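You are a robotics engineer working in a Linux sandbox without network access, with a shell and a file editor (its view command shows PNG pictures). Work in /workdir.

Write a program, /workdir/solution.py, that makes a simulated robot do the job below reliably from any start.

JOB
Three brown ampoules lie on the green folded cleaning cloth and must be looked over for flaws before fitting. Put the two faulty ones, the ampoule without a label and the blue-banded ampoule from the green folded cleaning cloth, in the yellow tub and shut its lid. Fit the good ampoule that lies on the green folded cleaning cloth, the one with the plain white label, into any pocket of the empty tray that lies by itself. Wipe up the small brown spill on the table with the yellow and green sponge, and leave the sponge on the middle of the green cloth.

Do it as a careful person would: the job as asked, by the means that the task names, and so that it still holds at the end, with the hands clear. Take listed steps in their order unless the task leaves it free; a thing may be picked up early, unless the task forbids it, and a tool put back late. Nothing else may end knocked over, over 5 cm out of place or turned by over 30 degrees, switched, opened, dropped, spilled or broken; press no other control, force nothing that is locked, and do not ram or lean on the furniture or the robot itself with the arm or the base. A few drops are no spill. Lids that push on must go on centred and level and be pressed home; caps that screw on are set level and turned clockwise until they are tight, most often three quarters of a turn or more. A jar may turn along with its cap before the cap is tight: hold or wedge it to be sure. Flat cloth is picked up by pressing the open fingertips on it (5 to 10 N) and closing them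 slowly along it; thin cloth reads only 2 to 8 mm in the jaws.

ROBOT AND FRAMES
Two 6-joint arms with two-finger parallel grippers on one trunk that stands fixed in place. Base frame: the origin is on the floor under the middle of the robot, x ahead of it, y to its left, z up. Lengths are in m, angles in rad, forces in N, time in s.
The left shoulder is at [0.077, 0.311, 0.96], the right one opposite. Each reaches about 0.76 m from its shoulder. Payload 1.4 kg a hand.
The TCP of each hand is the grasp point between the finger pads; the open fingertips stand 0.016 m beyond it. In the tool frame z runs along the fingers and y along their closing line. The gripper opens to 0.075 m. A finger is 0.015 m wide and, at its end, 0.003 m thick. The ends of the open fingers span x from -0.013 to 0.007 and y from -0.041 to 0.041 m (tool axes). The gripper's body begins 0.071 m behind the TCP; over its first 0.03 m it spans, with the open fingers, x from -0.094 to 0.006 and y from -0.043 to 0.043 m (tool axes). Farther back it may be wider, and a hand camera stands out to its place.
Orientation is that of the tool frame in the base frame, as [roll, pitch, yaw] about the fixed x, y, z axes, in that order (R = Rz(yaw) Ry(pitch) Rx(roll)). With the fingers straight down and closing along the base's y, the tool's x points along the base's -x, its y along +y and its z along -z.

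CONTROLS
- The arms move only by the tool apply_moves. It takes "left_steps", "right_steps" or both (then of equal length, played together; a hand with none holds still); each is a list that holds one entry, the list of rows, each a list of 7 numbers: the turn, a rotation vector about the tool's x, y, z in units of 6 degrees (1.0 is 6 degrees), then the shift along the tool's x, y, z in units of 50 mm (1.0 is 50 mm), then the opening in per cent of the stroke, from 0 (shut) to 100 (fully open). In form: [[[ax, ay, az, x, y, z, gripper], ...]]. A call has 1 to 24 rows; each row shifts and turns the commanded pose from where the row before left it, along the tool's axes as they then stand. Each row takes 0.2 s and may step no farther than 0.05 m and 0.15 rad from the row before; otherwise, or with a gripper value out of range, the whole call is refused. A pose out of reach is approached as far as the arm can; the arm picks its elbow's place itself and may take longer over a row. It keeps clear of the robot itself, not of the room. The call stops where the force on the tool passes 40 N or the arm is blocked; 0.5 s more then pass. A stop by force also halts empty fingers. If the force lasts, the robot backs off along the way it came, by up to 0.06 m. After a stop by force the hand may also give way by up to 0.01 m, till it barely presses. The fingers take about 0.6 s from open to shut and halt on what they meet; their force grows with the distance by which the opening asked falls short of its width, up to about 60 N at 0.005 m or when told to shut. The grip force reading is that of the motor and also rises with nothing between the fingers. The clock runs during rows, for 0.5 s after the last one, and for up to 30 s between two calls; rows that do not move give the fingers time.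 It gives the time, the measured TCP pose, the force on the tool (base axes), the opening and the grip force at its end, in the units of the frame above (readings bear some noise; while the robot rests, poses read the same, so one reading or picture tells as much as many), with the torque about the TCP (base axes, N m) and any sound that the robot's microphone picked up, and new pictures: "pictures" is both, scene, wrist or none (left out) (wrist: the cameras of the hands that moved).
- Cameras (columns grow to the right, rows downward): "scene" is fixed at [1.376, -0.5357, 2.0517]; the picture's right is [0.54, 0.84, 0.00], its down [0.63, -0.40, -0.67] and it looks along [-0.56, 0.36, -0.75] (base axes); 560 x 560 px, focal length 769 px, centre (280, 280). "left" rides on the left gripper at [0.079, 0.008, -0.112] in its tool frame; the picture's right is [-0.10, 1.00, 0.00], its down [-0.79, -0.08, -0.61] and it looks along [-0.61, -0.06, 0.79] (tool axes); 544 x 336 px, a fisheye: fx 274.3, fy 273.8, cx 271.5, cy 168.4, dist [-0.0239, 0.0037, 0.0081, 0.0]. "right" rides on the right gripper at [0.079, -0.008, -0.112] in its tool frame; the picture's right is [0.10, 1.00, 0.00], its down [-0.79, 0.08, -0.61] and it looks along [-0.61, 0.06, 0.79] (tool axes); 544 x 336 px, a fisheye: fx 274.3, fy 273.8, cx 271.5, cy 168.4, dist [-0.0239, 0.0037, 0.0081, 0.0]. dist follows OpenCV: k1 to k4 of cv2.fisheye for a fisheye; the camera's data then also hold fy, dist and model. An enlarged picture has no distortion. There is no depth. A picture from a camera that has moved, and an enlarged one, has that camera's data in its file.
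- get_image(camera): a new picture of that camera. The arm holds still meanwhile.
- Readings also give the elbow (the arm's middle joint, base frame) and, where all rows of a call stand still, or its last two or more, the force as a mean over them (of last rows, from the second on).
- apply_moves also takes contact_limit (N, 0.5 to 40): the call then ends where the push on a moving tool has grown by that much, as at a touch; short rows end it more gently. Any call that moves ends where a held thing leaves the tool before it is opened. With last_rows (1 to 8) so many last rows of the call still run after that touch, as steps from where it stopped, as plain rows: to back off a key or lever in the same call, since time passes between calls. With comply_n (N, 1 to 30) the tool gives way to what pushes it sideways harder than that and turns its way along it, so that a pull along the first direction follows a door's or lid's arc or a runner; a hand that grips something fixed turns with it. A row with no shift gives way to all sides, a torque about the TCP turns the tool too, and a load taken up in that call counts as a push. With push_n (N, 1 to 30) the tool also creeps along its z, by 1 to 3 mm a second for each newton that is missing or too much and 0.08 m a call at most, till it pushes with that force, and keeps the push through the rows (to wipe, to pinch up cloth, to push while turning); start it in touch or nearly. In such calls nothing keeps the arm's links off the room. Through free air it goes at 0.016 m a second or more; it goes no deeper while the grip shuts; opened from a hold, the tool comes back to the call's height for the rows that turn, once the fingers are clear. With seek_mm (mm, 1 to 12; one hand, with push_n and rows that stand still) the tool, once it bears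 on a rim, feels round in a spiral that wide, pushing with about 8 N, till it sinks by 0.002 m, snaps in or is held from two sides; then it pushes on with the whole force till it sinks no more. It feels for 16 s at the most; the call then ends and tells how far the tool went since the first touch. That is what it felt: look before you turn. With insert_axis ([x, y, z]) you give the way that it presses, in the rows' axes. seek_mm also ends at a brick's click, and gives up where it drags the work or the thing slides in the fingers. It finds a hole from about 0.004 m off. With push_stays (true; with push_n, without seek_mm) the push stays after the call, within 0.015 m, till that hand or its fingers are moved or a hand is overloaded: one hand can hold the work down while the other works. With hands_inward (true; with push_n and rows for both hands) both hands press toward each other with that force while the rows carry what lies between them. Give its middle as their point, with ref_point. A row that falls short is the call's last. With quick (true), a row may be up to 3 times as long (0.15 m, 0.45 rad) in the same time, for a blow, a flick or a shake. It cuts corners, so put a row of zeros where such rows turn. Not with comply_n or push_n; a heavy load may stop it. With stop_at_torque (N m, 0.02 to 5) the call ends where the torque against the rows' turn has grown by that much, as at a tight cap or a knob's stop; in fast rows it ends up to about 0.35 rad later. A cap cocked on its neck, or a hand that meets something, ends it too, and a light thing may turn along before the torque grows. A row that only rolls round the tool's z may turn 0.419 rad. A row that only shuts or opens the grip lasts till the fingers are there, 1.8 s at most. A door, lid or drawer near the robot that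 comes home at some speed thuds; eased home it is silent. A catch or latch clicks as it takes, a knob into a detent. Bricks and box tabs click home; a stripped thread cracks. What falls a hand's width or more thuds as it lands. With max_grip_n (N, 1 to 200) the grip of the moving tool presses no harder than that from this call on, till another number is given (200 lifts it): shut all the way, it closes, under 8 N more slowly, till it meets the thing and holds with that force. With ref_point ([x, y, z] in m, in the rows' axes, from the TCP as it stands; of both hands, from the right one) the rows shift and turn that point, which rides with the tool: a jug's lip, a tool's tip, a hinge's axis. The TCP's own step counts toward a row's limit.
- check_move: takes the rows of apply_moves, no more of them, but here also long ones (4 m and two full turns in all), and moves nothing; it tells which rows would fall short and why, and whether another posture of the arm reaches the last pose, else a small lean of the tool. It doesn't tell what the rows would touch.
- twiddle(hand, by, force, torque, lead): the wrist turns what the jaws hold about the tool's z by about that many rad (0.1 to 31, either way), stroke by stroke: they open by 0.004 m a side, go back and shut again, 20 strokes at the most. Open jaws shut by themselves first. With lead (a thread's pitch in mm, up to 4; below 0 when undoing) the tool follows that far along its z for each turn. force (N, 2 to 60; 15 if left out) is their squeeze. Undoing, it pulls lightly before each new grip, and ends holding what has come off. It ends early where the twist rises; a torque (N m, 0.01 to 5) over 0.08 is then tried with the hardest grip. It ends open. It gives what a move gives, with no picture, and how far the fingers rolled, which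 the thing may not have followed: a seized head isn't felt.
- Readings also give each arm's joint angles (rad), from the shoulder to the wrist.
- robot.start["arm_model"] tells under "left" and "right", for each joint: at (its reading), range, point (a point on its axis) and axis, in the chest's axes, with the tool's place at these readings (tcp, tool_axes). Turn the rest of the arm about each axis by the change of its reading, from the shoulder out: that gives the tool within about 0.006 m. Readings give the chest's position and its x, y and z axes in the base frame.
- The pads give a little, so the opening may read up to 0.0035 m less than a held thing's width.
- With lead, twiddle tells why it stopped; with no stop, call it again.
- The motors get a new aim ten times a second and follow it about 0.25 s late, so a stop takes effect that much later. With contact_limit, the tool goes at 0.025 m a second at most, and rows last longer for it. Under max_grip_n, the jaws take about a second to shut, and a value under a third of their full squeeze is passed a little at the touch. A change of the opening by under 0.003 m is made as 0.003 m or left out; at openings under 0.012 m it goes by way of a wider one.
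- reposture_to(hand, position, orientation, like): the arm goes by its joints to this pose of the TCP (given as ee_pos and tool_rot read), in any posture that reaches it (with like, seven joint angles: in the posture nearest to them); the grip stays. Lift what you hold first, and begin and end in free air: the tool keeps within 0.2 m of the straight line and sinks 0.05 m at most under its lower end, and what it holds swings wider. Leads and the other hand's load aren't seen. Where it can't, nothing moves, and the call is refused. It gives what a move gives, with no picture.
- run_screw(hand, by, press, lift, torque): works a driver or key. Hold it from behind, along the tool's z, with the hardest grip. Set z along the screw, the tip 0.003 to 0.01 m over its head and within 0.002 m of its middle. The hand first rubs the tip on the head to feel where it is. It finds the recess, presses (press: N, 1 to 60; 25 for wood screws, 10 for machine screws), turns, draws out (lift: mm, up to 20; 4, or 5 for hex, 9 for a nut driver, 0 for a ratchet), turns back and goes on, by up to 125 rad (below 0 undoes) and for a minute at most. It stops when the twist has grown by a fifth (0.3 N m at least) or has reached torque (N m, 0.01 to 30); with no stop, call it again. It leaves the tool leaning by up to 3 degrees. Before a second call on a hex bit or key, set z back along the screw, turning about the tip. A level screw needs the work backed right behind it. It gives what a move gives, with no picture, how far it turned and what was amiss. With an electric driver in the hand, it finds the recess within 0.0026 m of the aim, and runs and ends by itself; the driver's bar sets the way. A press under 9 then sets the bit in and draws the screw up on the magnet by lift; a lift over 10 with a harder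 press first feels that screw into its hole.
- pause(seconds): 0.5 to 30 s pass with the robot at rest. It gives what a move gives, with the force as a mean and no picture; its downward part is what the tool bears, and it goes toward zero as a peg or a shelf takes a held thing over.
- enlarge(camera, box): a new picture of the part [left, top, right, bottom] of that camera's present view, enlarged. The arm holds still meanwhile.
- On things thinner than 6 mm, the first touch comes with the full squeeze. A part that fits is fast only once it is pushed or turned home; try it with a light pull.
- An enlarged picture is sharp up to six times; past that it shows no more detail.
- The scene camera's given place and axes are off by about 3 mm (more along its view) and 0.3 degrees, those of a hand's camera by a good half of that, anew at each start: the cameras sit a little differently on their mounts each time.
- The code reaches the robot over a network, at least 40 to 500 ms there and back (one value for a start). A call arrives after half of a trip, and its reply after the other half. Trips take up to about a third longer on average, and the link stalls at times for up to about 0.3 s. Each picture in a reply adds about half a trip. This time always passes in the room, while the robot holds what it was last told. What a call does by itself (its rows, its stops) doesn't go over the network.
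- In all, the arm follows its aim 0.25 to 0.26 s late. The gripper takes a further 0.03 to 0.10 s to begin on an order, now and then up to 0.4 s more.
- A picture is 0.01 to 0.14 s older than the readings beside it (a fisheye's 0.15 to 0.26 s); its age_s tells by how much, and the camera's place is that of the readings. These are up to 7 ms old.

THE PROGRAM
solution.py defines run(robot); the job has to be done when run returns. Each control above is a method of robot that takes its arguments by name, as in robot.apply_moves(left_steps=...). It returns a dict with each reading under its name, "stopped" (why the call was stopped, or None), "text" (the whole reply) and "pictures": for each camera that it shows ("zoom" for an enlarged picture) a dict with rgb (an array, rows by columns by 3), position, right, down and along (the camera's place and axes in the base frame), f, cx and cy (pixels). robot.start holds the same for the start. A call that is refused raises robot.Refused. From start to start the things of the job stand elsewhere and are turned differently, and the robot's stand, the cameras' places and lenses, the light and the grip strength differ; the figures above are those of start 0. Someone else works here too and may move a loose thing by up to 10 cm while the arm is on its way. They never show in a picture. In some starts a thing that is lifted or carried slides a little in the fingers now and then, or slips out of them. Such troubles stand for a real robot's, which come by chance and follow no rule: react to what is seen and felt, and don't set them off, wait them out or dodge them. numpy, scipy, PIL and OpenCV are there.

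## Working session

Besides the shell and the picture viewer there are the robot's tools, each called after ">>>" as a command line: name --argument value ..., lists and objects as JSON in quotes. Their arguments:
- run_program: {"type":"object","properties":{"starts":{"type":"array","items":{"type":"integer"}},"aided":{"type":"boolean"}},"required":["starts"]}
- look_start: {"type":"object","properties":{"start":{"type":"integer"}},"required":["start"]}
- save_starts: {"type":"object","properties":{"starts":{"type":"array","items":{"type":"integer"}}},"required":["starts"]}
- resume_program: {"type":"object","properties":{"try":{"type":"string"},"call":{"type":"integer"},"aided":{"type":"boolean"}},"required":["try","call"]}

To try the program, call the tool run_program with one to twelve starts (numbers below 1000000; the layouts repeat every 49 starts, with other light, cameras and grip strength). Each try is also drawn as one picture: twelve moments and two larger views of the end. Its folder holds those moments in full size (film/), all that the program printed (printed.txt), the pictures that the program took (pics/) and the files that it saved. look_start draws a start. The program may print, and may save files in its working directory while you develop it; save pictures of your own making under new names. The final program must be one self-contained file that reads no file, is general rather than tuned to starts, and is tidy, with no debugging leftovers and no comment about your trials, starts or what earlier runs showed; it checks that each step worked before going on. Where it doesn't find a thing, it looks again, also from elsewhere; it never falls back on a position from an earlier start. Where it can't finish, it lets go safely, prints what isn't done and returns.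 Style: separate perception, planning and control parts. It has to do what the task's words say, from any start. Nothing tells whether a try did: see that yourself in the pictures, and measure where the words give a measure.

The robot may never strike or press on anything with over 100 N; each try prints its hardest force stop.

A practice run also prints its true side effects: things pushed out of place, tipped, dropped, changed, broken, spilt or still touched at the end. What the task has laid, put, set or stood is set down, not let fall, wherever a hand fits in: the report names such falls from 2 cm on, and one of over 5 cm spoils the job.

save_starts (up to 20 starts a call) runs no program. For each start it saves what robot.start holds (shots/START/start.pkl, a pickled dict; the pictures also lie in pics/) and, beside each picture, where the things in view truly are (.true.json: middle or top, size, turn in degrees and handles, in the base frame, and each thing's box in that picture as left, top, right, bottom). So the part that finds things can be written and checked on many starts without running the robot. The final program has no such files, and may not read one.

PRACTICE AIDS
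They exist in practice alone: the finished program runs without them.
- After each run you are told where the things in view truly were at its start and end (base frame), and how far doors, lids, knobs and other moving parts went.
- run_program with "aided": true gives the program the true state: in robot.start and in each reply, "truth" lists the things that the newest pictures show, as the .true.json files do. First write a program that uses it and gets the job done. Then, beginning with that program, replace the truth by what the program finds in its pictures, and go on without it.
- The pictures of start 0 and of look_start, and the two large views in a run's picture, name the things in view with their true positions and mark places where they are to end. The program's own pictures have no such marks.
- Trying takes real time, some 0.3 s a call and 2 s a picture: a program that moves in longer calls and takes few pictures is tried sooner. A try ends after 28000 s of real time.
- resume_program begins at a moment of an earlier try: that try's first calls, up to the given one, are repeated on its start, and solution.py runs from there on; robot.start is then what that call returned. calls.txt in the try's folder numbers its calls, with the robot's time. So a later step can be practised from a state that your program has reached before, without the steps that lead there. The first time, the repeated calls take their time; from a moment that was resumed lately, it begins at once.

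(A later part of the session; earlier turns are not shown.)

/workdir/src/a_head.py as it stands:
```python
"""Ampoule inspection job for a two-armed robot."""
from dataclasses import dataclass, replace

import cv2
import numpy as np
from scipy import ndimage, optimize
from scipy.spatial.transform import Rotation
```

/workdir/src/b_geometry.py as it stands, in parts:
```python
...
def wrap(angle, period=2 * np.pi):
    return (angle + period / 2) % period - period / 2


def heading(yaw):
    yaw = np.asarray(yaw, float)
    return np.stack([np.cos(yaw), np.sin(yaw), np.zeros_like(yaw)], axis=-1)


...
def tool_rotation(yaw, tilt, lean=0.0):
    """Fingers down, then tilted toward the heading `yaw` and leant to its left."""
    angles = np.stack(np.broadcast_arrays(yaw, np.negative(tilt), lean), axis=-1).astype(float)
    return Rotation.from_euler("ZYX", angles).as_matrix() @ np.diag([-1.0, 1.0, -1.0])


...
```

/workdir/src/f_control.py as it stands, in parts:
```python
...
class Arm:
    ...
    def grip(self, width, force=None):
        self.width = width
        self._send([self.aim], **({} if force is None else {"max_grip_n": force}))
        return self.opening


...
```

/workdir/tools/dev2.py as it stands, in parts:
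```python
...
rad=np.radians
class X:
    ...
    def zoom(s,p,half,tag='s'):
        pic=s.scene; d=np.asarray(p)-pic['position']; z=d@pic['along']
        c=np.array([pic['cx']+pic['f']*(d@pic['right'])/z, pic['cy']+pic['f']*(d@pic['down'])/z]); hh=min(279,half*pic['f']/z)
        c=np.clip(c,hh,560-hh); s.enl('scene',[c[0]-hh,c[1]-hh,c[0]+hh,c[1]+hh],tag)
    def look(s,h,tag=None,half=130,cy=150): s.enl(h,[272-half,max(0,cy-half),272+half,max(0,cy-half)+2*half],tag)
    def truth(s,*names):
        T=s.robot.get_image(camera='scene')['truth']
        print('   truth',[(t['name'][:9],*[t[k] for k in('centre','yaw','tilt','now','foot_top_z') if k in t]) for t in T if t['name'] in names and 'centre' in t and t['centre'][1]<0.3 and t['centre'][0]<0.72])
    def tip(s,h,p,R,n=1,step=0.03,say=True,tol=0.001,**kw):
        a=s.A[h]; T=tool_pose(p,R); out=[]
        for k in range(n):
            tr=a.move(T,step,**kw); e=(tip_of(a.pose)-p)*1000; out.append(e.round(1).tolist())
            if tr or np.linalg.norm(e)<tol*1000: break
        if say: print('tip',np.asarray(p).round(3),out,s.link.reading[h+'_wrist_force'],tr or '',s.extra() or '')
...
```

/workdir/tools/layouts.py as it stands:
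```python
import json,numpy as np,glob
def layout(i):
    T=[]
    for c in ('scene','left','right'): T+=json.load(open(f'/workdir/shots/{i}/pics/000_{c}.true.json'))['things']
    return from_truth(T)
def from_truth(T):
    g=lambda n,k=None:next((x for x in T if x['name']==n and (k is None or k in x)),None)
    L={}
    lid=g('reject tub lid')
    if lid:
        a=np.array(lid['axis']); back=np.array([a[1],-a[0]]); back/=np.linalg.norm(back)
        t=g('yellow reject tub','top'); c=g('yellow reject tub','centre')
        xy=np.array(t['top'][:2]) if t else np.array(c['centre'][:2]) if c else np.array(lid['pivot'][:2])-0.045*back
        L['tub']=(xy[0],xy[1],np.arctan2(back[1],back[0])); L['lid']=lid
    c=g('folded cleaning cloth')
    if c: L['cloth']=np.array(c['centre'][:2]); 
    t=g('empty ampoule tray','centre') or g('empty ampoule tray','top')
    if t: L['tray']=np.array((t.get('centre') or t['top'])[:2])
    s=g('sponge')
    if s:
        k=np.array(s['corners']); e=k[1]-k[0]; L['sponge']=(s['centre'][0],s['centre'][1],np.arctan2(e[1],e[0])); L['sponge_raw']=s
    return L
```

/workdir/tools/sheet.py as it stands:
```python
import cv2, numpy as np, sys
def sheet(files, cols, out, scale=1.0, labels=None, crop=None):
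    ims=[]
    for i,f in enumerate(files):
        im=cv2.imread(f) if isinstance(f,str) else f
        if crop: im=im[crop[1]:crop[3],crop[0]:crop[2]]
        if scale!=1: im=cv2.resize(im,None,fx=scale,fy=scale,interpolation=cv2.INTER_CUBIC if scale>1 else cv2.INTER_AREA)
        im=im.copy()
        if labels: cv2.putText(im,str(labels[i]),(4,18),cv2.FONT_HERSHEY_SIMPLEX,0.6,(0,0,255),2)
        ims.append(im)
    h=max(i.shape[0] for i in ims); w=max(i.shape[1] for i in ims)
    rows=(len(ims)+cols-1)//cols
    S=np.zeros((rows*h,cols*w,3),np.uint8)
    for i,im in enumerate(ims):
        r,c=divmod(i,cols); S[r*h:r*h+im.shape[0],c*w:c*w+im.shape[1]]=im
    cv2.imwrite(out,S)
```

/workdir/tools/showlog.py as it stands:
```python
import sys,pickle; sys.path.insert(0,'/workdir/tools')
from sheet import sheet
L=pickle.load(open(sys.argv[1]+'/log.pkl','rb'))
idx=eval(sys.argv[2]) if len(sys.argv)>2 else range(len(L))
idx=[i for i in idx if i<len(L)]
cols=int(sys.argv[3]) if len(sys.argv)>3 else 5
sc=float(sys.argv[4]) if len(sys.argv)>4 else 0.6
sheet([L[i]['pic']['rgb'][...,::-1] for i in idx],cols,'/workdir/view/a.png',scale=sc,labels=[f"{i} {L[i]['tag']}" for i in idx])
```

View /workdir/view/a.png

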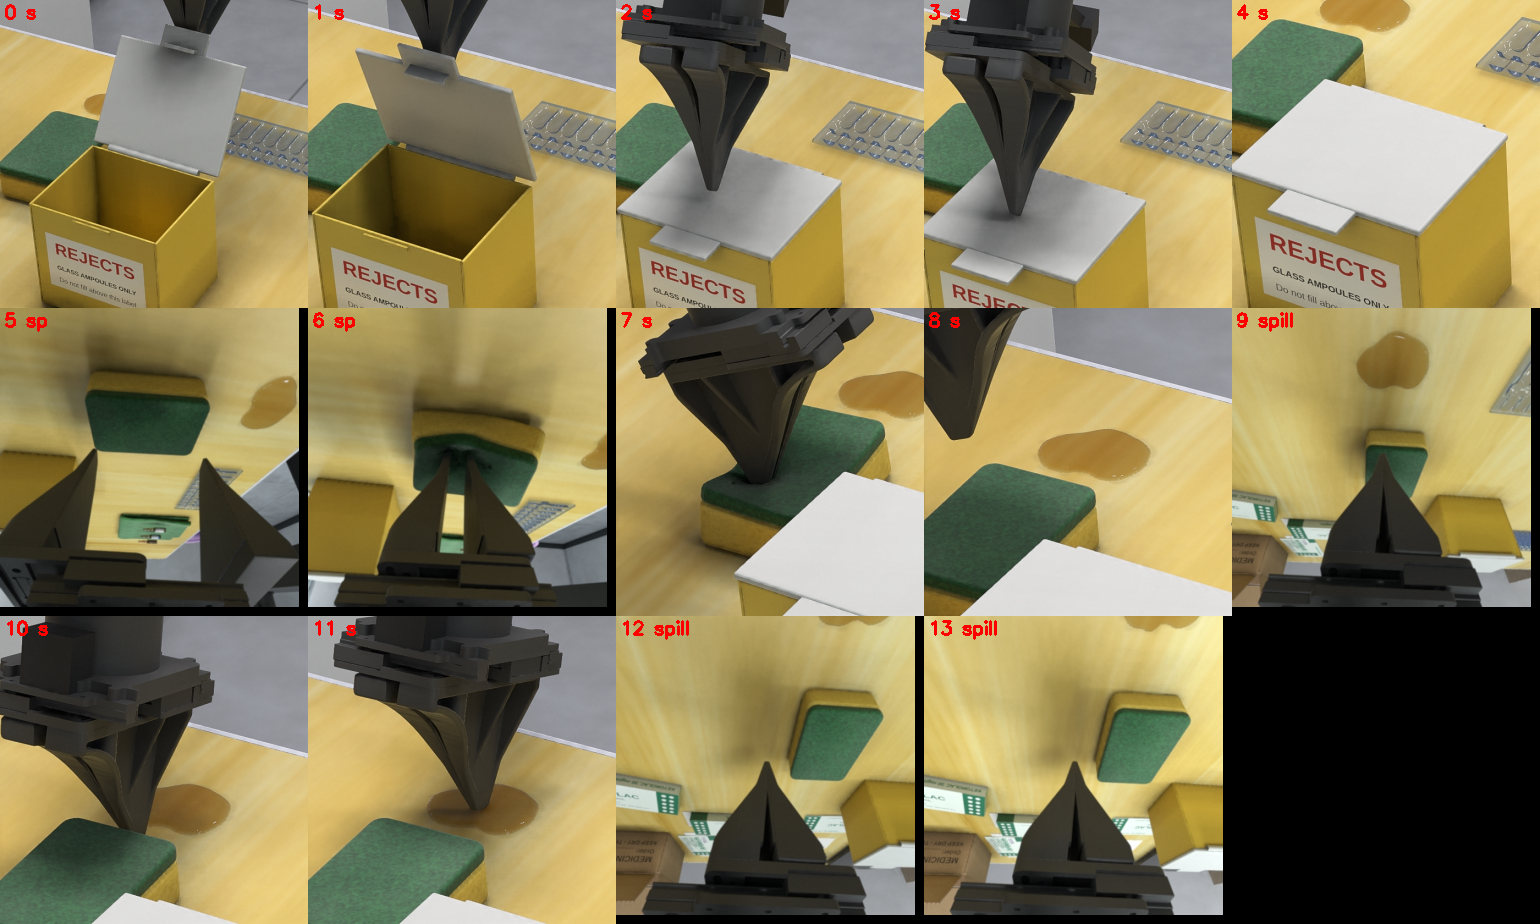

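```bash
cd /workdir && python - <<'E'
import re
s=open('tools/layouts.py').read()
s=s.replace("k=np.array(s['corners']); e=k[1]-k[0];","k=np.array(s['corners']); e=max((k[1]-k[0],k[2]-k[1]),key=lambda v:np.linalg.norm(v[:2]));")
open('tools/layouts.py','w').write(s)
E
python - <<'E'
import sys; sys.path.insert(0,'/workdir/tools')
from layouts import *
print(layout(39)['sponge_raw'])
for i in range(49):
    L=layout(i); 
    f=lambda v:np.round(v,3).tolist() if v is not None else None
    t=L.get('tub'); s=L.get('sponge')
    print(i,'cloth',f(L.get('cloth')),'tub',f(t[:2]),int(np.degrees(t[2])),'sponge',f(s[:2]) if s else None,int((np.degrees(s[2])+90)%180-90) if s else None)
E
cat > /tmp/exp.py <<'E'
def go(x):
    L=from_truth(x.T)
    x.tip('left',[0.25,0.5,1.0],tool_rotation(0,0),say=False)
    h='right'; A=x.A[h]
    s=L['sponge']; yaw=wrap(s[2]-0.3,np.pi)+0.3; print('yaw',np.degrees(yaw)); R=tool_rotation(yaw,rad(15)); c=np.array([s[0],s[1],0])-0.004*heading(yaw)
    A.width=0.075
    x.tip(h,c+[0,0,0.95],R); x.tip(h,c+[0,0,0.79],R,n=2); x.look(h,'sp',150); x.tip(h,c+[0,0,0.733],R,n=2,step=0.015)
    print(A.grip(0,15),x.link.reading['right_grip_force']); x.look(h,'sp',150); x.zoom(c+[0,0,0.75],0.08)
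    x.tip(h,c+[0,0,0.82],R); x.truth('sponge'); print(A.opening); x.zoom(c+[0,0,0.8],0.08)
    sp=np.array([L['tray'][0]+0.005,L['tray'][1]-0.17,0]); x.zoom(sp+[0,0,0.72],0.08)
    R=tool_rotation(rad(0),rad(15))
    x.tip(h,sp+[0.0,0,0.82],R); x.look(h,'spill',150)
    for z in (0.745,0.735,0.73,0.725): x.tip(h,sp+[0.0,0,z],R,step=0.01)
    x.zoom(sp+[0,0,0.75],0.08)
    x.tip(h,sp+[-0.02,0,0.727],R,step=0.01); x.truth('sponge'); x.zoom(sp+[0,0,0.75],0.08)
    for k in range(4):
        x.tip(h,sp+[0.0,0,0.84],R);x.tip(h,sp+[0.06,-0.08,0.84],R); x.look(h,'spill',150); x.truth('sponge'); x.zoom(sp+[0,0,0.72],0.05)
        x.tip(h,sp+[0.02,0,0.76],R); x.tip(h,sp+[0.02,0,0.727],R,step=0.01); x.tip(h,sp+[-0.02,0,0.727],R,step=0.01); x.tip(h,sp+[0.02,0,0.727],R,step=0.01); print(A.opening)
    x.tip(h,sp+[0.0,0,0.84],R);x.tip(h,sp+[0.06,-0.08,0.84],R); x.look(h,'spill',150);  x.zoom(sp+[0,0,0.72],0.05)
    x.tip(h,sp+[0.06,-0.08,0.733],R); A.grip(0.075); x.tip(h,sp+[0.06,-0.08,0.9],R); x.truth('sponge')
E
cat src/a_head.py src/b_geometry.py src/f_control.py tools/dev2.py /tmp/exp.py > solution.py
```

```text
{'name': 'sponge', 'centre': [0.455, -0.184, 0.736], 'corners': [[0.501, -0.211, 0.723], [0.498, -0.152, 0.723], [0.409, -0.157, 0.737], [0.412, -0.217, 0.723]], 'top_z': 0.752, 'box': [109, 318, 174, 371]}
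0 cloth [0.49, 0.17] tub [0.569, -0.073] -82 sponge [0.578, -0.192] -60
1 cloth [0.44, 0.17] tub [0.491, -0.1] -5 sponge [0.466, -0.34] -60
2 cloth [0.44, 0.17] tub [0.533, -0.073] 29 sponge [0.49, -0.333] 40
3 cloth [0.39, 0.12] tub [0.482, -0.09] -90 sponge [0.477, -0.367] 14
4 cloth [0.39, 0.22] tub [0.445, 0.013] 6 sponge [0.584, -0.127] 70
5 cloth [0.44, 0.17] tub [0.496, -0.066] -79 sponge [0.625, -0.231] -8
6 cloth [0.44, 0.17] tub [0.61, -0.073] 126 sponge [0.512, -0.287] 59
7 cloth [0.49, 0.17] tub [0.581, -0.06] -114 sponge [0.625, -0.235] 69
8 cloth [0.44, 0.17] tub [0.606, -0.027] 175 sponge [0.534, -0.289] 86
9 cloth [0.39, 0.17] tub [0.574, -0.065] -4 sponge [0.592, -0.223] -10
10 cloth [0.44, 0.12] tub [0.591, -0.125] 133 sponge [0.549, -0.3] 75
11 cloth [0.49, 0.22] tub [0.668, 0.037] -49 sponge [0.578, -0.147] -77
12 cloth [0.44, 0.22] tub [0.516, 0.018] 44 sponge [0.581, -0.228] 79
13 cloth [0.39, 0.17] tub [0.585, -0.04] 6 sponge [0.548, -0.211] 26
14 cloth [0.39, 0.12] tub [0.497, -0.166] -99 sponge [0.497, -0.281] -90
15 cloth [0.44, 0.17] tub [0.541, -0.085] 49 sponge [0.542, -0.256] 27
16 cloth [0.39, 0.22] tub [0.582, -0.053] -28 sponge [0.56, -0.212] -48
17 cloth [0.39, 0.17] tub [0.568, 0.031] 26 sponge [0.45, -0.185] 79
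18 cloth [0.49, 0.22] tub [0.563, 0.046] -98 sponge [0.619, -0.251] 87
19 cloth [0.49, 0.22] tub [0.674, -0.088] 118 sponge [0.567, -0.266] 38
20 cloth [0.49, 0.17] tub [0.659, -0.095] -69 sponge [0.592, -0.279] -21
21 cloth [0.49, 0.17] tub [0.624, -0.045] -178 sponge [0.604, -0.175] 27
22 cloth [0.44, 0.12] tub [0.535, -0.139] -12 sponge [0.538, -0.294] 9
23 cloth [0.39, 0.17] tub [0.55, -0.011] 8 sponge [0.549, -0.202] -8
24 cloth [0.49, 0.12] tub [0.655, -0.117] -38 sponge [0.618, -0.322] 53
25 cloth [0.49, 0.22] tub [0.639, -0.04] -125 sponge [0.628, -0.237] -67
26 cloth [0.39, 0.22] tub [0.582, -0.076] -14 sponge [0.597, -0.219] -2
27 cloth [0.39, 0.22] tub [0.443, -0.024] 175 sponge [0.474, -0.221] 29
28 cloth [0.44, 0.17] tub [0.577, -0.026] 169 sponge [0.568, -0.194] -72
29 cloth [0.39, 0.17] tub [0.494, -0.106] -145 sponge [0.46, -0.362] -75
30 cloth [0.39, 0.17] tub [0.464, -0.189] -180 sponge [0.422, -0.356] -60
31 cloth [0.49, 0.12] tub [0.591, -0.092] -13 sponge [0.57, -0.252] -82
32 cloth [0.39, 0.22] tub [0.528, -0.043] 8 sponge [0.416, -0.303] -4
33 cloth [0.39, 0.12] tub [0.548, -0.158] 53 sponge [0.462, -0.391] -75
34 cloth [0.39, 0.12] tub [0.529, -0.071] 157 sponge [0.462, -0.236] 8
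35 cloth [0.44, 0.17] tub [0.541, -0.039] -163 sponge [0.509, -0.297] -63
36 cloth [0.49, 0.17] tub [0.628, -0.087] -38 sponge [0.481, -0.319] 61
37 cloth [0.44, 0.22] tub [0.544, 0.009] -121 sponge [0.617, -0.208] -40
38 cloth [0.44, 0.12] tub [0.566, -0.16] 95 sponge [0.526, -0.368] -80
39 cloth [0.39, 0.17] tub [0.548, -0.047] 179 sponge [0.455, -0.184] 3
40 cloth [0.44, 0.22] tub [0.557, -0.029] -137 sponge [0.514, -0.21] -79
41 cloth [0.44, 0.17] tub [0.602, -0.079] 146 sponge [0.616, -0.293] -72
42 cloth [0.49, 0.12] tub [0.664, -0.13] 120 sponge [0.601, -0.282] 24
43 cloth [0.49, 0.12] tub [0.605, -0.093] -152 sponge [0.568, -0.4] -48
44 cloth [0.49, 0.17] tub [0.583, -0.037] 87 sponge [0.688, -0.294] -77
45 cloth [0.39, 0.12] tub [0.488, -0.065] 73 sponge [0.528, -0.212] 25
46 cloth [0.39, 0.17] tub [0.494, -0.028] 31 sponge [0.488, -0.245] 63
47 cloth [0.39, 0.22] tub [0.552, -0.006] 4 sponge [0.55, -0.202] 27
48 cloth [0.44, 0.22] tub [0.606, 0.063] -91 sponge [0.53, -0.275] -58
```

>>> run_program --starts '[39]' --aided true

```text
start 39: the program ran to its end; ended at 74 s after 69 calls; force stops 0; side effects: none; picture: runs/012_start39/film.png
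truly, at the start (base frame, m): unlabelled ampoule middle [0.396, 0.22, 0.745], turned -90.0 degrees; blue-banded ampoule middle [0.396, 0.17, 0.745], turned -90.0 degrees; reject tub lid middle [0.477, -0.046, 0.856], turned to 120.2 degrees (shut 0.0, open 125.0); ampoule middle [0.396, 0.115, 0.745], turned -90.0 degrees; empty ampoule tray top [0.34, -0.03, 0.721], turned -90.0 degrees; sponge middle [0.455, -0.184, 0.736]; folded cleaning cloth middle [0.39, 0.17, 0.73], turned -90.0 degrees; empty ampoule tray middle [0.34, -0.03, 0.723], turned -90.0 degrees; yellow reject tub middle [0.548, -0.047, 0.767], turned 89.0 degrees
truly, at the end (base frame, m): unlabelled ampoule middle [0.396, 0.22, 0.745], turned -90.0 degrees; blue-banded ampoule middle [0.396, 0.17, 0.745], turned -90.0 degrees; reject tub lid middle [0.477, -0.046, 0.856], turned to 120.2 degrees (shut 0.0, open 125.0); ampoule middle [0.396, 0.115, 0.745], turned -90.0 degrees; empty ampoule tray top [0.34, -0.03, 0.721], turned -90.0 degrees; sponge middle [0.408, -0.28, 0.736]; folded cleaning cloth middle [0.39, 0.17, 0.73], turned -90.0 degrees; carton side panel middle [0.555, -0.432, 0.73], turned to 1.2 degrees (shut 86.0, open 0.0); carton end flap middle [0.605, -0.368, 0.729], turned to 0.0 degrees (shut 0.0, open 92.0); carton front panel middle [0.587, -0.44, 0.738], turned to 1.2 degrees (shut 86.0, open 0.0); carton side panel middle [0.657, -0.285, 0.73], turned to 1.2 degrees (shut 86.0, open 0.0); yellow reject tub middle [0.548, -0.047, 0.767], turned 89.0 degrees; empty ampoule tray middle [0.34, -0.03, 0.723], turned -90.0 degrees; carton front panel middle [0.69, -0.285, 0.738], turned to 1.2 degrees (shut 86.0, open 0.0); carton end flap middle [0.567, -0.521, 0.721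], turned to 90.0 degrees (shut 0.0, open 92.0); carton end flap middle [0.69, -0.211, 0.729], turned to 0.0 degrees (shut 0.0, open 92.0)
truly, parts that move: reject tub lid turns from 0 (shut) to 125 (open) degrees: 120.2 at the start, 120.2 to 120.2 on the way, 120.2 at the end; long carton flap turns from 0 (shut) to 170 (open) degrees: 128 at the start, 128 to 128 on the way, 128 at the end; short carton flap turns from 0 (shut) to 170 (open) degrees: 3.9 at the start, 3.9 to 3.9 on the way, 3.9 at the end; carton side panel turns from 86 (shut) to 0 (open) degrees: 1.2 at the start, 1.2 to 1.2 on the way, 1.2 at the end; carton end flap turns from 0 (shut) to 92 (open) degrees: 0 at the start, 0 to 0 on the way, 0 at the end; carton side panel turns from 86 (shut) to 0 (open) degrees: 86 at the start, 86 to 86 on the way, 86 at the end; carton end flap turns from 0 (shut) to 92 (open) degrees: 0 at the start, 0 to 0 on the way, 0 at the end; carton front panel turns from 86 (shut) to 0 (open) degrees: 1.2 at the start, 1.2 to 1.2 on the way, 1.2 at the end
5.1, 1.0, -1.3]  
tip [ 0.345 -0.2    0.745] [[-2.6, -1.6, -2.9]] [-2.6, -1.1, 3.5]  
tip [ 0.345 -0.2    0.735] [[-2.5, -0.2, 0.9]] [-1.1, -0.2, 4.3]  
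tip [ 0.345 -0.2    0.73 ] [[-1.3, -1.8, 2.0]] [-2.1, 0.4, 7.0]  
tip [ 0.345 -0.2    0.725] [[-1.3, -0.5, 4.1]] [-2.8, -0.9, 11.4]  
tip [ 0.325 -0.2    0.727] [[16.0, 1.4, 6.5]] [4.8, -0.7, 0.6]  
   truth [('sponge', [0.346, -0.203, 0.737])]
tip [ 0.345 -0.2    0.84 ] [[0.1, -1.5, 0.5]] [-1.1, 0.1, -3.1]  
tip [ 0.405 -0.28   0.84 ] [[-0.6, -1.0, -0.4]] [-3.1, 1.1, -2.3]  
   truth [('sponge', [0.408, -0.28, 0.84])]
tip [ 0.365 -0.2    0.76 ] [[-4.1, 0.1, -2.4]] [-0.6, -0.6, 2.4]  
tip [ 0.365 -0.2    0.727] [[-3.7, -2.0, 5.0]] [-3.6, -0.1, 8.6]  
tip [ 0.325 -0.2    0.727] [[18.8, 4.1, 9.3]] [6.0, -0.3, 1.0]  
tip [ 0.365 -0.2    0.727] [[-15.1, 0.3, 3.4]] [-7.0, -1.7, 8.7]  
0.033
tip [ 0.345 -0.2    0.84 ] [[4.0, 2.0, 3.9]] [0.2, -0.9, -2.7]  
tip [ 0.405 -0.28   0.84 ] [[0.1, -0.1, -0.1]] [-7.3, 0.7, -0.6]  
   truth [('sponge', [0.409, -0.279, 0.84])]
tip [ 0.365 -0.2    0.76 ] [[-0.5, -0.6, -2.8]] [0.3, -0.5, 2.7]  
tip [ 0.365 -0.2    0.727] [[-2.6, -0.3, 5.0]] [-1.5, -1.0, 8.1]  
tip [ 0.325 -0.2    0.727] [[21.6, 4.9, 7.9]] [5.6, 0.4, 0.0]  
tip [ 0.365 -0.2    0.727] [[-12.4, 0.5, 3.2]] [-6.5, -0.6, 7.3]  
0.033
tip [ 0.345 -0.2    0.84 ] [[2.6, 1.7, 2.7]] [-0.8, -1.0, -2.6]  
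tip [ 0.405 -0.28   0.84 ] [[0.2, 1.0, 0.3]] [-5.8, -0.1, 0.2]  
   truth [('sponge', [0.41, -0.278, 0.84])]
tip [ 0.365 -0.2    0.76 ] [[-0.5, 1.0, -4.3]] [-0.9, -1.1, 2.9]  
tip [ 0.365 -0.2    0.727] [[-2.2, -1.8, 3.8]] [-1.3, 0.8, 10.0]  
tip [ 0.325 -0.2    0.727] [[22.8, 4.0, 7.8]] [5.3, 0.0, 1.1]  
tip [ 0.365 -0.2    0.727] [[-11.4, 0.4, 3.7]] [-6.2, -1.1, 5.3]  
0.033
tip [ 0.345 -0.2    0.84 ] [[2.0, 0.6, 0.6]] [0.5, -0.4, -4.4]  
tip [ 0.405 -0.28   0.84 ] [[4.2, -1.9, -0.6]] [-5.6, 0.6, -1.8]  
   truth [('sponge', [0.414, -0.281, 0.839])]
tip [ 0.365 -0.2    0.76 ] [[-2.8, -1.4, -4.2]] [2.6, 0.0, 0.4]  
tip [ 0.365 -0.2    0.727] [[-5.2, -2.4, 4.5]] [-3.8, -1.9, 8.6]  
tip [ 0.325 -0.2    0.727] [[24.7, 2.8, 7.9]] [3.8, -1.1, 2.0]  
tip [ 0.365 -0.2    0.727] [[-9.8, -1.1, 2.9]] [-6.3, -0.1, 8.4]  
0.033
tip [ 0.345 -0.2    0.84 ] [[1.9, -0.5, 1.1]] [0.1, -0.8, -3.5]  
tip [ 0.405 -0.28   0.84 ] [[-3.3, -0.4, -1.5]] [-6.7, 0.0, 0.0]  
tip [ 0.405 -0.28   0.733] [[-2.2, 0.3, 1.4]] [-1.1, 0.2, 5.5]  
tip [ 0.405 -0.28   0.9  ] [[1.3, -1.9, 0.8]] [-0.3, 0.3, -3.9]  
   truth [('sponge', [0.408, -0.28, 0.736])]
```

```bash
cd /workdir && head -14 runs/012_start39/printed.txt; python tools/showlog.py runs/012_start39 "range(0,18)" 6 0.45
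```

```text
yaw 3.215483991748209
tip [ 0.451 -0.184  0.95 ] [[1.8, -0.8, -2.0]] [-7.4, -1.1, -2.6]  
tip [ 0.451 -0.184  0.79 ] [[-1.9, 1.0, -1.6], [-0.5, -1.8, -0.6]] [-0.8, 1.2, -0.4]  
tip [ 0.451 -0.184  0.733] [[-2.3, 2.1, -0.6], [0.3, -0.1, -0.1]] [3.3, 1.0, -0.5]  
0.0355 9.1
tip [ 0.451 -0.184  0.82 ] [[-0.9, -0.3, -1.1]] [-0.6, -0.2, -2.8]  
   truth [('sponge', [0.453, -0.187, 0.818])]
0.0327
tip [ 0.345 -0.2    0.82 ] [[-2.0, -2.2, 0.0]] [5.1, 1.0, -1.3]  
tip [ 0.345 -0.2    0.745] [[-2.6, -1.6, -2.9]] [-2.6, -1.1, 3.5]  
tip [ 0.345 -0.2    0.735] [[-2.5, -0.2, 0.9]] [-1.1, -0.2, 4.3]  
tip [ 0.345 -0.2    0.73 ] [[-1.3, -1.8, 2.0]] [-2.1, 0.4, 7.0]  
tip [ 0.345 -0.2    0.725] [[-1.3, -0.5, 4.1]] [-2.8, -0.9, 11.4]  
tip [ 0.325 -0.2    0.727] [[16.0, 1.4, 6.5]] [4.8, -0.7, 0.6]  
```

View /workdir/view/a.png

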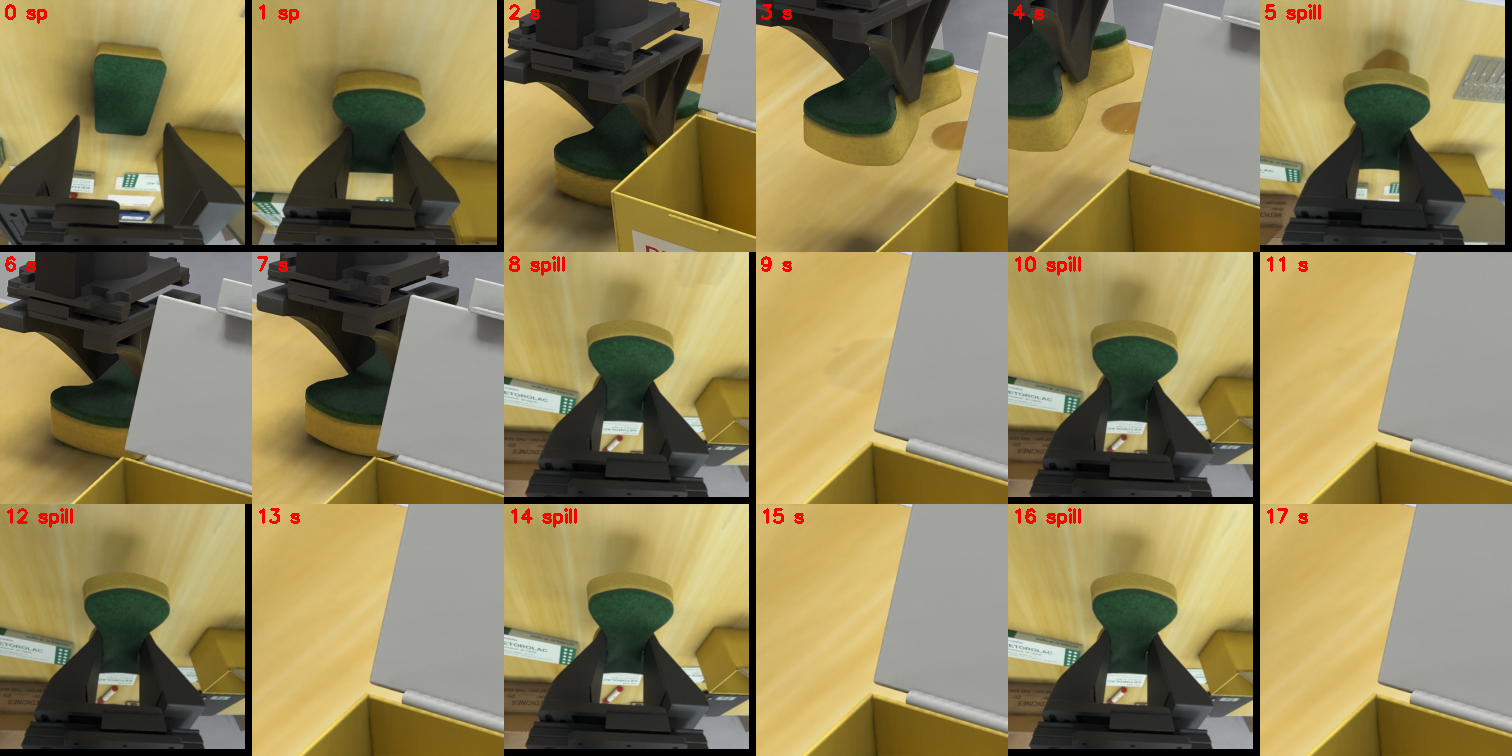

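```bash
cd /workdir && python - <<'E'
import pickle,glob
for f in sorted(glob.glob('runs/*/log.pkl')):
    L=pickle.load(open(f,'rb')); print(f,len(L),[(i,l.get('tag'),l.get('cam','')[:1]) for i,l in enumerate(L)][:40])
E
python tools/showlog.py runs/009_start12 "range(0,12)" 4 0.7
```

```text
runs/006_start2/log.pkl 8 [(0, 'side0', 's'), (1, 'side100', 's'), (2, 'front0', 's'), (3, 'front100', 's'), (4, 'front20', 's'), (5, 'front2100', 's'), (6, 'side20', 's'), (7, 'side2100', 's')]
runs/007_start12/log.pkl 24 [(0, 'high', 'l'), (1, 'pre', 'l'), (2, 'prez', 'l'), (3, 's', 's'), (4, 'down', 'l'), (5, 's', 's'), (6, 'gripped', 'l'), (7, 'lifted', 'l'), (8, 's', 's'), (9, 'tub', 'l'), (10, 's', 's'), (11, 'rel', 'l'), (12, 'high', 'l'), (13, 'pre', 'l'), (14, 'prez', 'l'), (15, 's', 's'), (16, 'down', 'l'), (17, 's', 's'), (18, 'gripped', 'l'), (19, 'lifted', 'l'), (20, 's', 's'), (21, 'tub', 'l'), (22, 's', 's'), (23, 'rel', 'l')]
runs/008_start12/log.pkl 114 [(0, 'repost', ''), (1, 'big', ''), (2, 'pause', ''), (3, 'big', ''), (4, 'pause', ''), (5, 'big', ''), (6, 'pause', ''), (7, 'big', ''), (8, 'big', ''), (9, 'big', ''), (10, 'big', ''), (11, 'big', ''), (12, 'big', ''), (13, 'big', ''), (14, 'big', ''), (15, 'big', ''), (16, 'big', ''), (17, 'big', ''), (18, 'big', ''), (19, 'z+1', ''), (20, 'z+1', ''), (21, 'z+1', ''), (22, 'z+1', ''), (23, 'z+1', ''), (24, 'z+1', ''), (25, 'z+1', ''), (26, 'z+1', ''), (27, 'z+1', ''), (28, 'z-1', ''), (29, 'z-1', ''), (30, 'z-1', ''), (31, 'z-1', ''), (32, 'z-1', ''), (33, 'z-1', ''), (34, 'z-1', ''), (35, 'z-1', ''), (36, 'z-1', ''), (37, 'small', ''), (38, 'small', ''), (39, 'small', '')]
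runs/008_start5/log.pkl 114 [(0, 'repost', ''), (1, 'big', ''), (2, 'pause', ''), (3, 'big', ''), (4, 'pause', ''), (5, 'big', ''), (6, 'pause', ''), (7, 'big', ''), (8, 'big', ''), (9, 'big', ''), (10, 'big', ''), (11, 'big', ''), (12, 'big', ''), (13, 'big', ''), (14, 'big', ''), (15, 'big', ''), (16, 'big', ''), (17, 'big', ''), (18, 'big', ''), (19, 'z+1', ''), (20, 'z+1', ''), (21, 'z+1', ''), (22, 'z+1', ''), (23, 'z+1', ''), (24, 'z+1', ''), (25, 'z+1', ''), (26, 'z+1', ''), (27, 'z+1', ''), (28, 'z-1', ''), (29, 'z-1', ''), (30, 'z-1', ''), (31, 'z-1', ''), (32, 'z-1', ''), (33, 'z-1', ''), (34, 'z-1', ''), (35, 'z-1', ''), (36, 'z-1', ''), (37, 'small', ''), (38, 'small', ''), (39, 'small', '')]
runs/009_start12/log.pkl 19 [(0, 'pre', 'l'), (1, 'down', 'l'), (2, 'lifted', 'l'), (3, 's', 's'), (4, 'tub', 'l'), (5, 'rel', 'l'), (6, 'pre', 'l'), (7, 'down', 'l'), (8, 'lifted', 'l'), (9, 's', 's'), (10, 'tub', 'l'), (11, 'rel', 'l'), (12, 'pre', 'l'), (13, 'down', 'l'), (14, 'lifted', 'l'), (15, 's', 's'), (16, 'tray', 'l'), (17, 'tray', 'l'), (18, 'tray', 'l')]
runs/010_start13/log.pkl 18 [(0, 'rel', 'l'), (1, 'after', 'l'), (2, 's', 's'), (3, 's', 's'), (4, 'rel', 'l'), (5, 'after', 'l'), (6, 's', 's'), (7, 's', 's'), (8, 'rel', 'l'), (9, 'after', 'l'), (10, 's', 's'), (11, 's', 's'), (12, 's', 's'), (13, 's', 's'), (14, 's', 's'), (15, 's', 's'), (16, 's', 's'), (17, 's', 's')]
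runs/011_start39/log.pkl 16 [(0, 's', 's'), (1, 's', 's'), (2, 's', 's'), (3, 's', 's'), (4, 's', 's'), (5, 'sp', 'r'), (6, 'sp', 'r'), (7, 's', 's'), (8, 's', 's'), (9, 'spill', 'r'), (10, 's', 's'), (11, 's', 's'), (12, 'spill', 'r'), (13, 'spill', 'r'), (14, 'spill', 'r'), (15, 'spill', 'r')]
runs/012_start39/log.pkl 18 [(0, 'sp', 'r'), (1, 'sp', 'r'), (2, 's', 's'), (3, 's', 's'), (4, 's', 's'), (5, 'spill', 'r'), (6, 's', 's'), (7, 's', 's'), (8, 'spill', 'r'), (9, 's', 's'), (10, 'spill', 'r'), (11, 's', 's'), (12, 'spill', 'r'), (13, 's', 's'), (14, 'spill', 'r'), (15, 's', 's'), (16, 'spill', 'r'), (17, 's', 's')]
```

View /workdir/view/a.png

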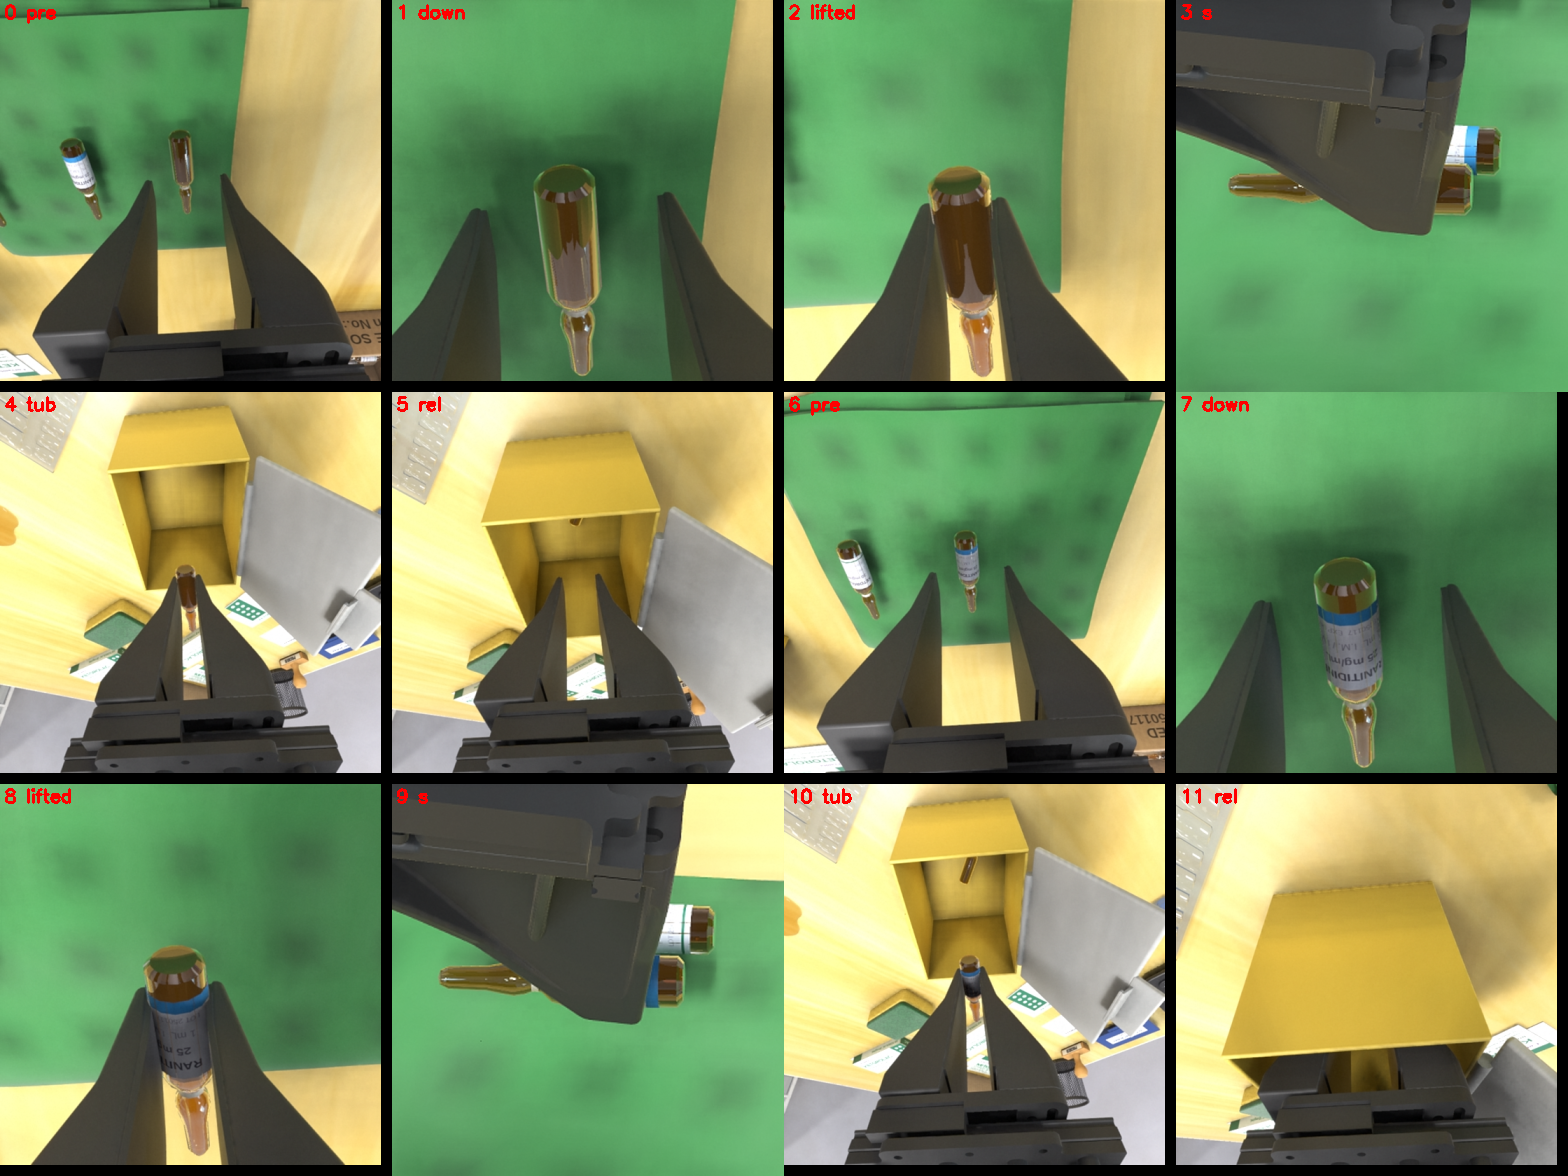

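```bash
cd /workdir && python - <<'E'
import pickle,sys; sys.path.insert(0,'tools')
from sheet import sheet
A=pickle.load(open('runs/009_start12/log.pkl','rb')); B=pickle.load(open('runs/010_start13/log.pkl','rb'))
ims=[A[16],A[17],A[18],B[0],B[1],B[2]]
sheet([l['pic']['rgb'][...,::-1] for l in ims],3,'view/a.png',scale=1.0,labels=[l['tag'] for l in ims])
E
```

```text
(no output)
```

View /workdir/view/a.png

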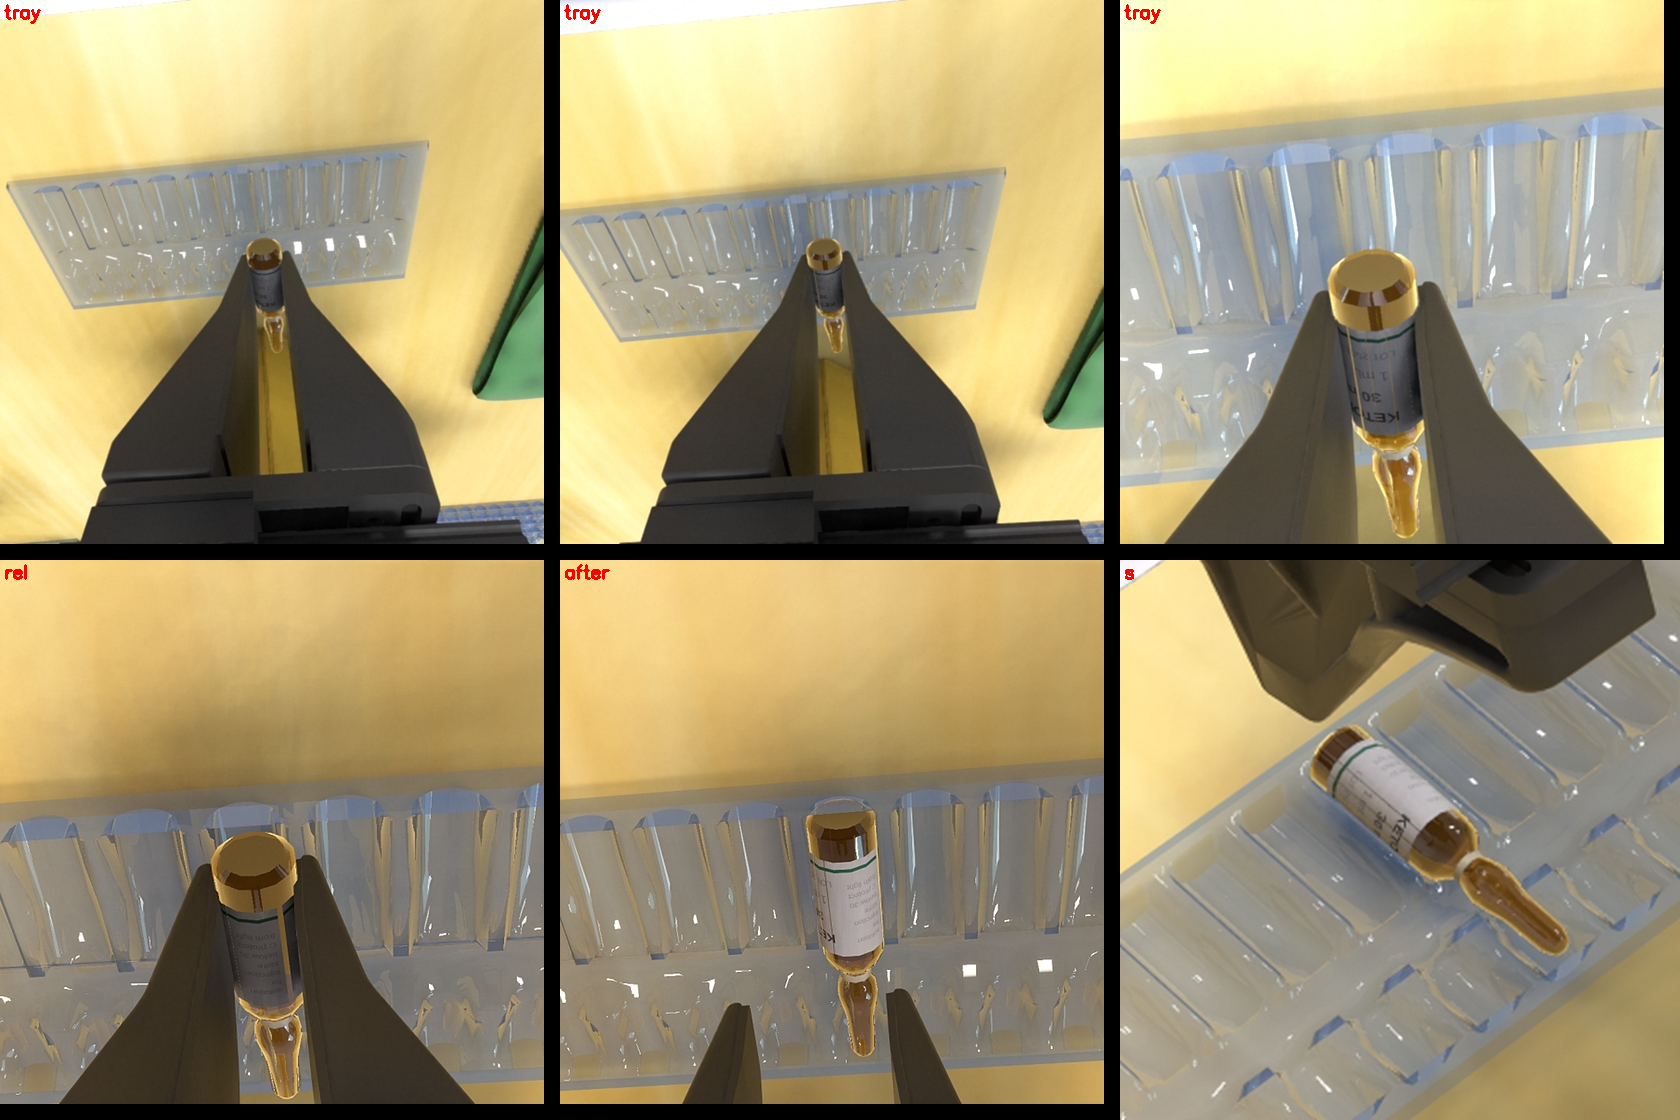

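```bash
cd /workdir && python - <<'E'
import pickle,json,numpy as np
s=pickle.load(open('shots/5/start.pkl','rb'))
for c,p in s['pictures'].items(): print(c,{k:(v if k!='rgb' else v.shape) for k,v in p.items()})
L=pickle.load(open('runs/012_start39/log.pkl','rb'))
print({k:(v if k!='rgb' else v.shape) for k,v in L[0]['pic'].items()})
print([k for k in s])
E
python - <<'E'
import sys; sys.path.insert(0,'/workdir/tools')
from sheet import sheet
sheet([f'/workdir/shots/{i}/pics/000_scene.png' for i in range(0,49,2)][:24],6,'/workdir/view/a.png',scale=0.5,labels=list(range(0,49,2)))
E
```

```text
scene {'position': array([1.2474, 0.2739, 1.8272]), 'right': array([-0.348 ,  0.9375,  0.    ]), 'down': array([ 0.6785,  0.2518, -0.6901]), 'along': array([-0.647 , -0.2401, -0.7237]), 'f': 769.3, 'cx': 280.0, 'cy': 280.0, 'age_s': 0.113, 'rgb': (560, 560, 3)}
right {'position': array([ 0.1761, -0.1024,  1.1232]), 'right': array([-9.760e-02,  9.953e-01, -4.000e-04]), 'down': array([0.783 , 0.0771, 0.6173]), 'along': array([ 0.6144,  0.0599, -0.7867]), 'f': 274.3, 'cx': 271.5, 'cy': 168.4, 'fy': 273.8, 'dist': array([-0.0239,  0.0037,  0.0081,  0.    ]), 'model': 'fisheye', 'age_s': 0.175, 'rgb': (336, 544, 3)}
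left {'position': array([0.1864, 0.465 , 1.1224]), 'right': array([0.1042, 0.9945, 0.0111]), 'down': array([ 0.7871, -0.0893,  0.6103]), 'along': array([ 0.608 , -0.0548, -0.7921]), 'f': 274.3, 'cx': 271.5, 'cy': 168.4, 'fy': 273.8, 'dist': array([-0.0239,  0.0037,  0.0081,  0.    ]), 'model': 'fisheye', 'age_s': 0.243, 'rgb': (336, 544, 3)}
{'position': array([ 0.3411, -0.1976,  0.8939]), 'right': array([-0.1471,  0.9886, -0.0299]), 'down': array([0.6011, 0.1133, 0.7911]), 'along': array([ 0.7856,  0.0984, -0.6109]), 'f': 372.0, 'cx': 270.6, 'cy': 313.6, 'age_s': 0.219, 'rgb': (544, 544, 3)}
['stopped', 'text', 'time_s', 'left_ee_pos', 'left_tool_rot', 'left_wrist_force', 'left_ft_torque', 'left_opening', 'left_grip_force', 'left_joint angles', 'left_elbow', 'right_ee_pos', 'right_tool_rot', 'right_wrist_force', 'right_ft_torque', 'right_opening', 'right_grip_force', 'right_joint angles', 'right_elbow', 'chest position', 'chest axes', 'pictures', 'arm_model']
```

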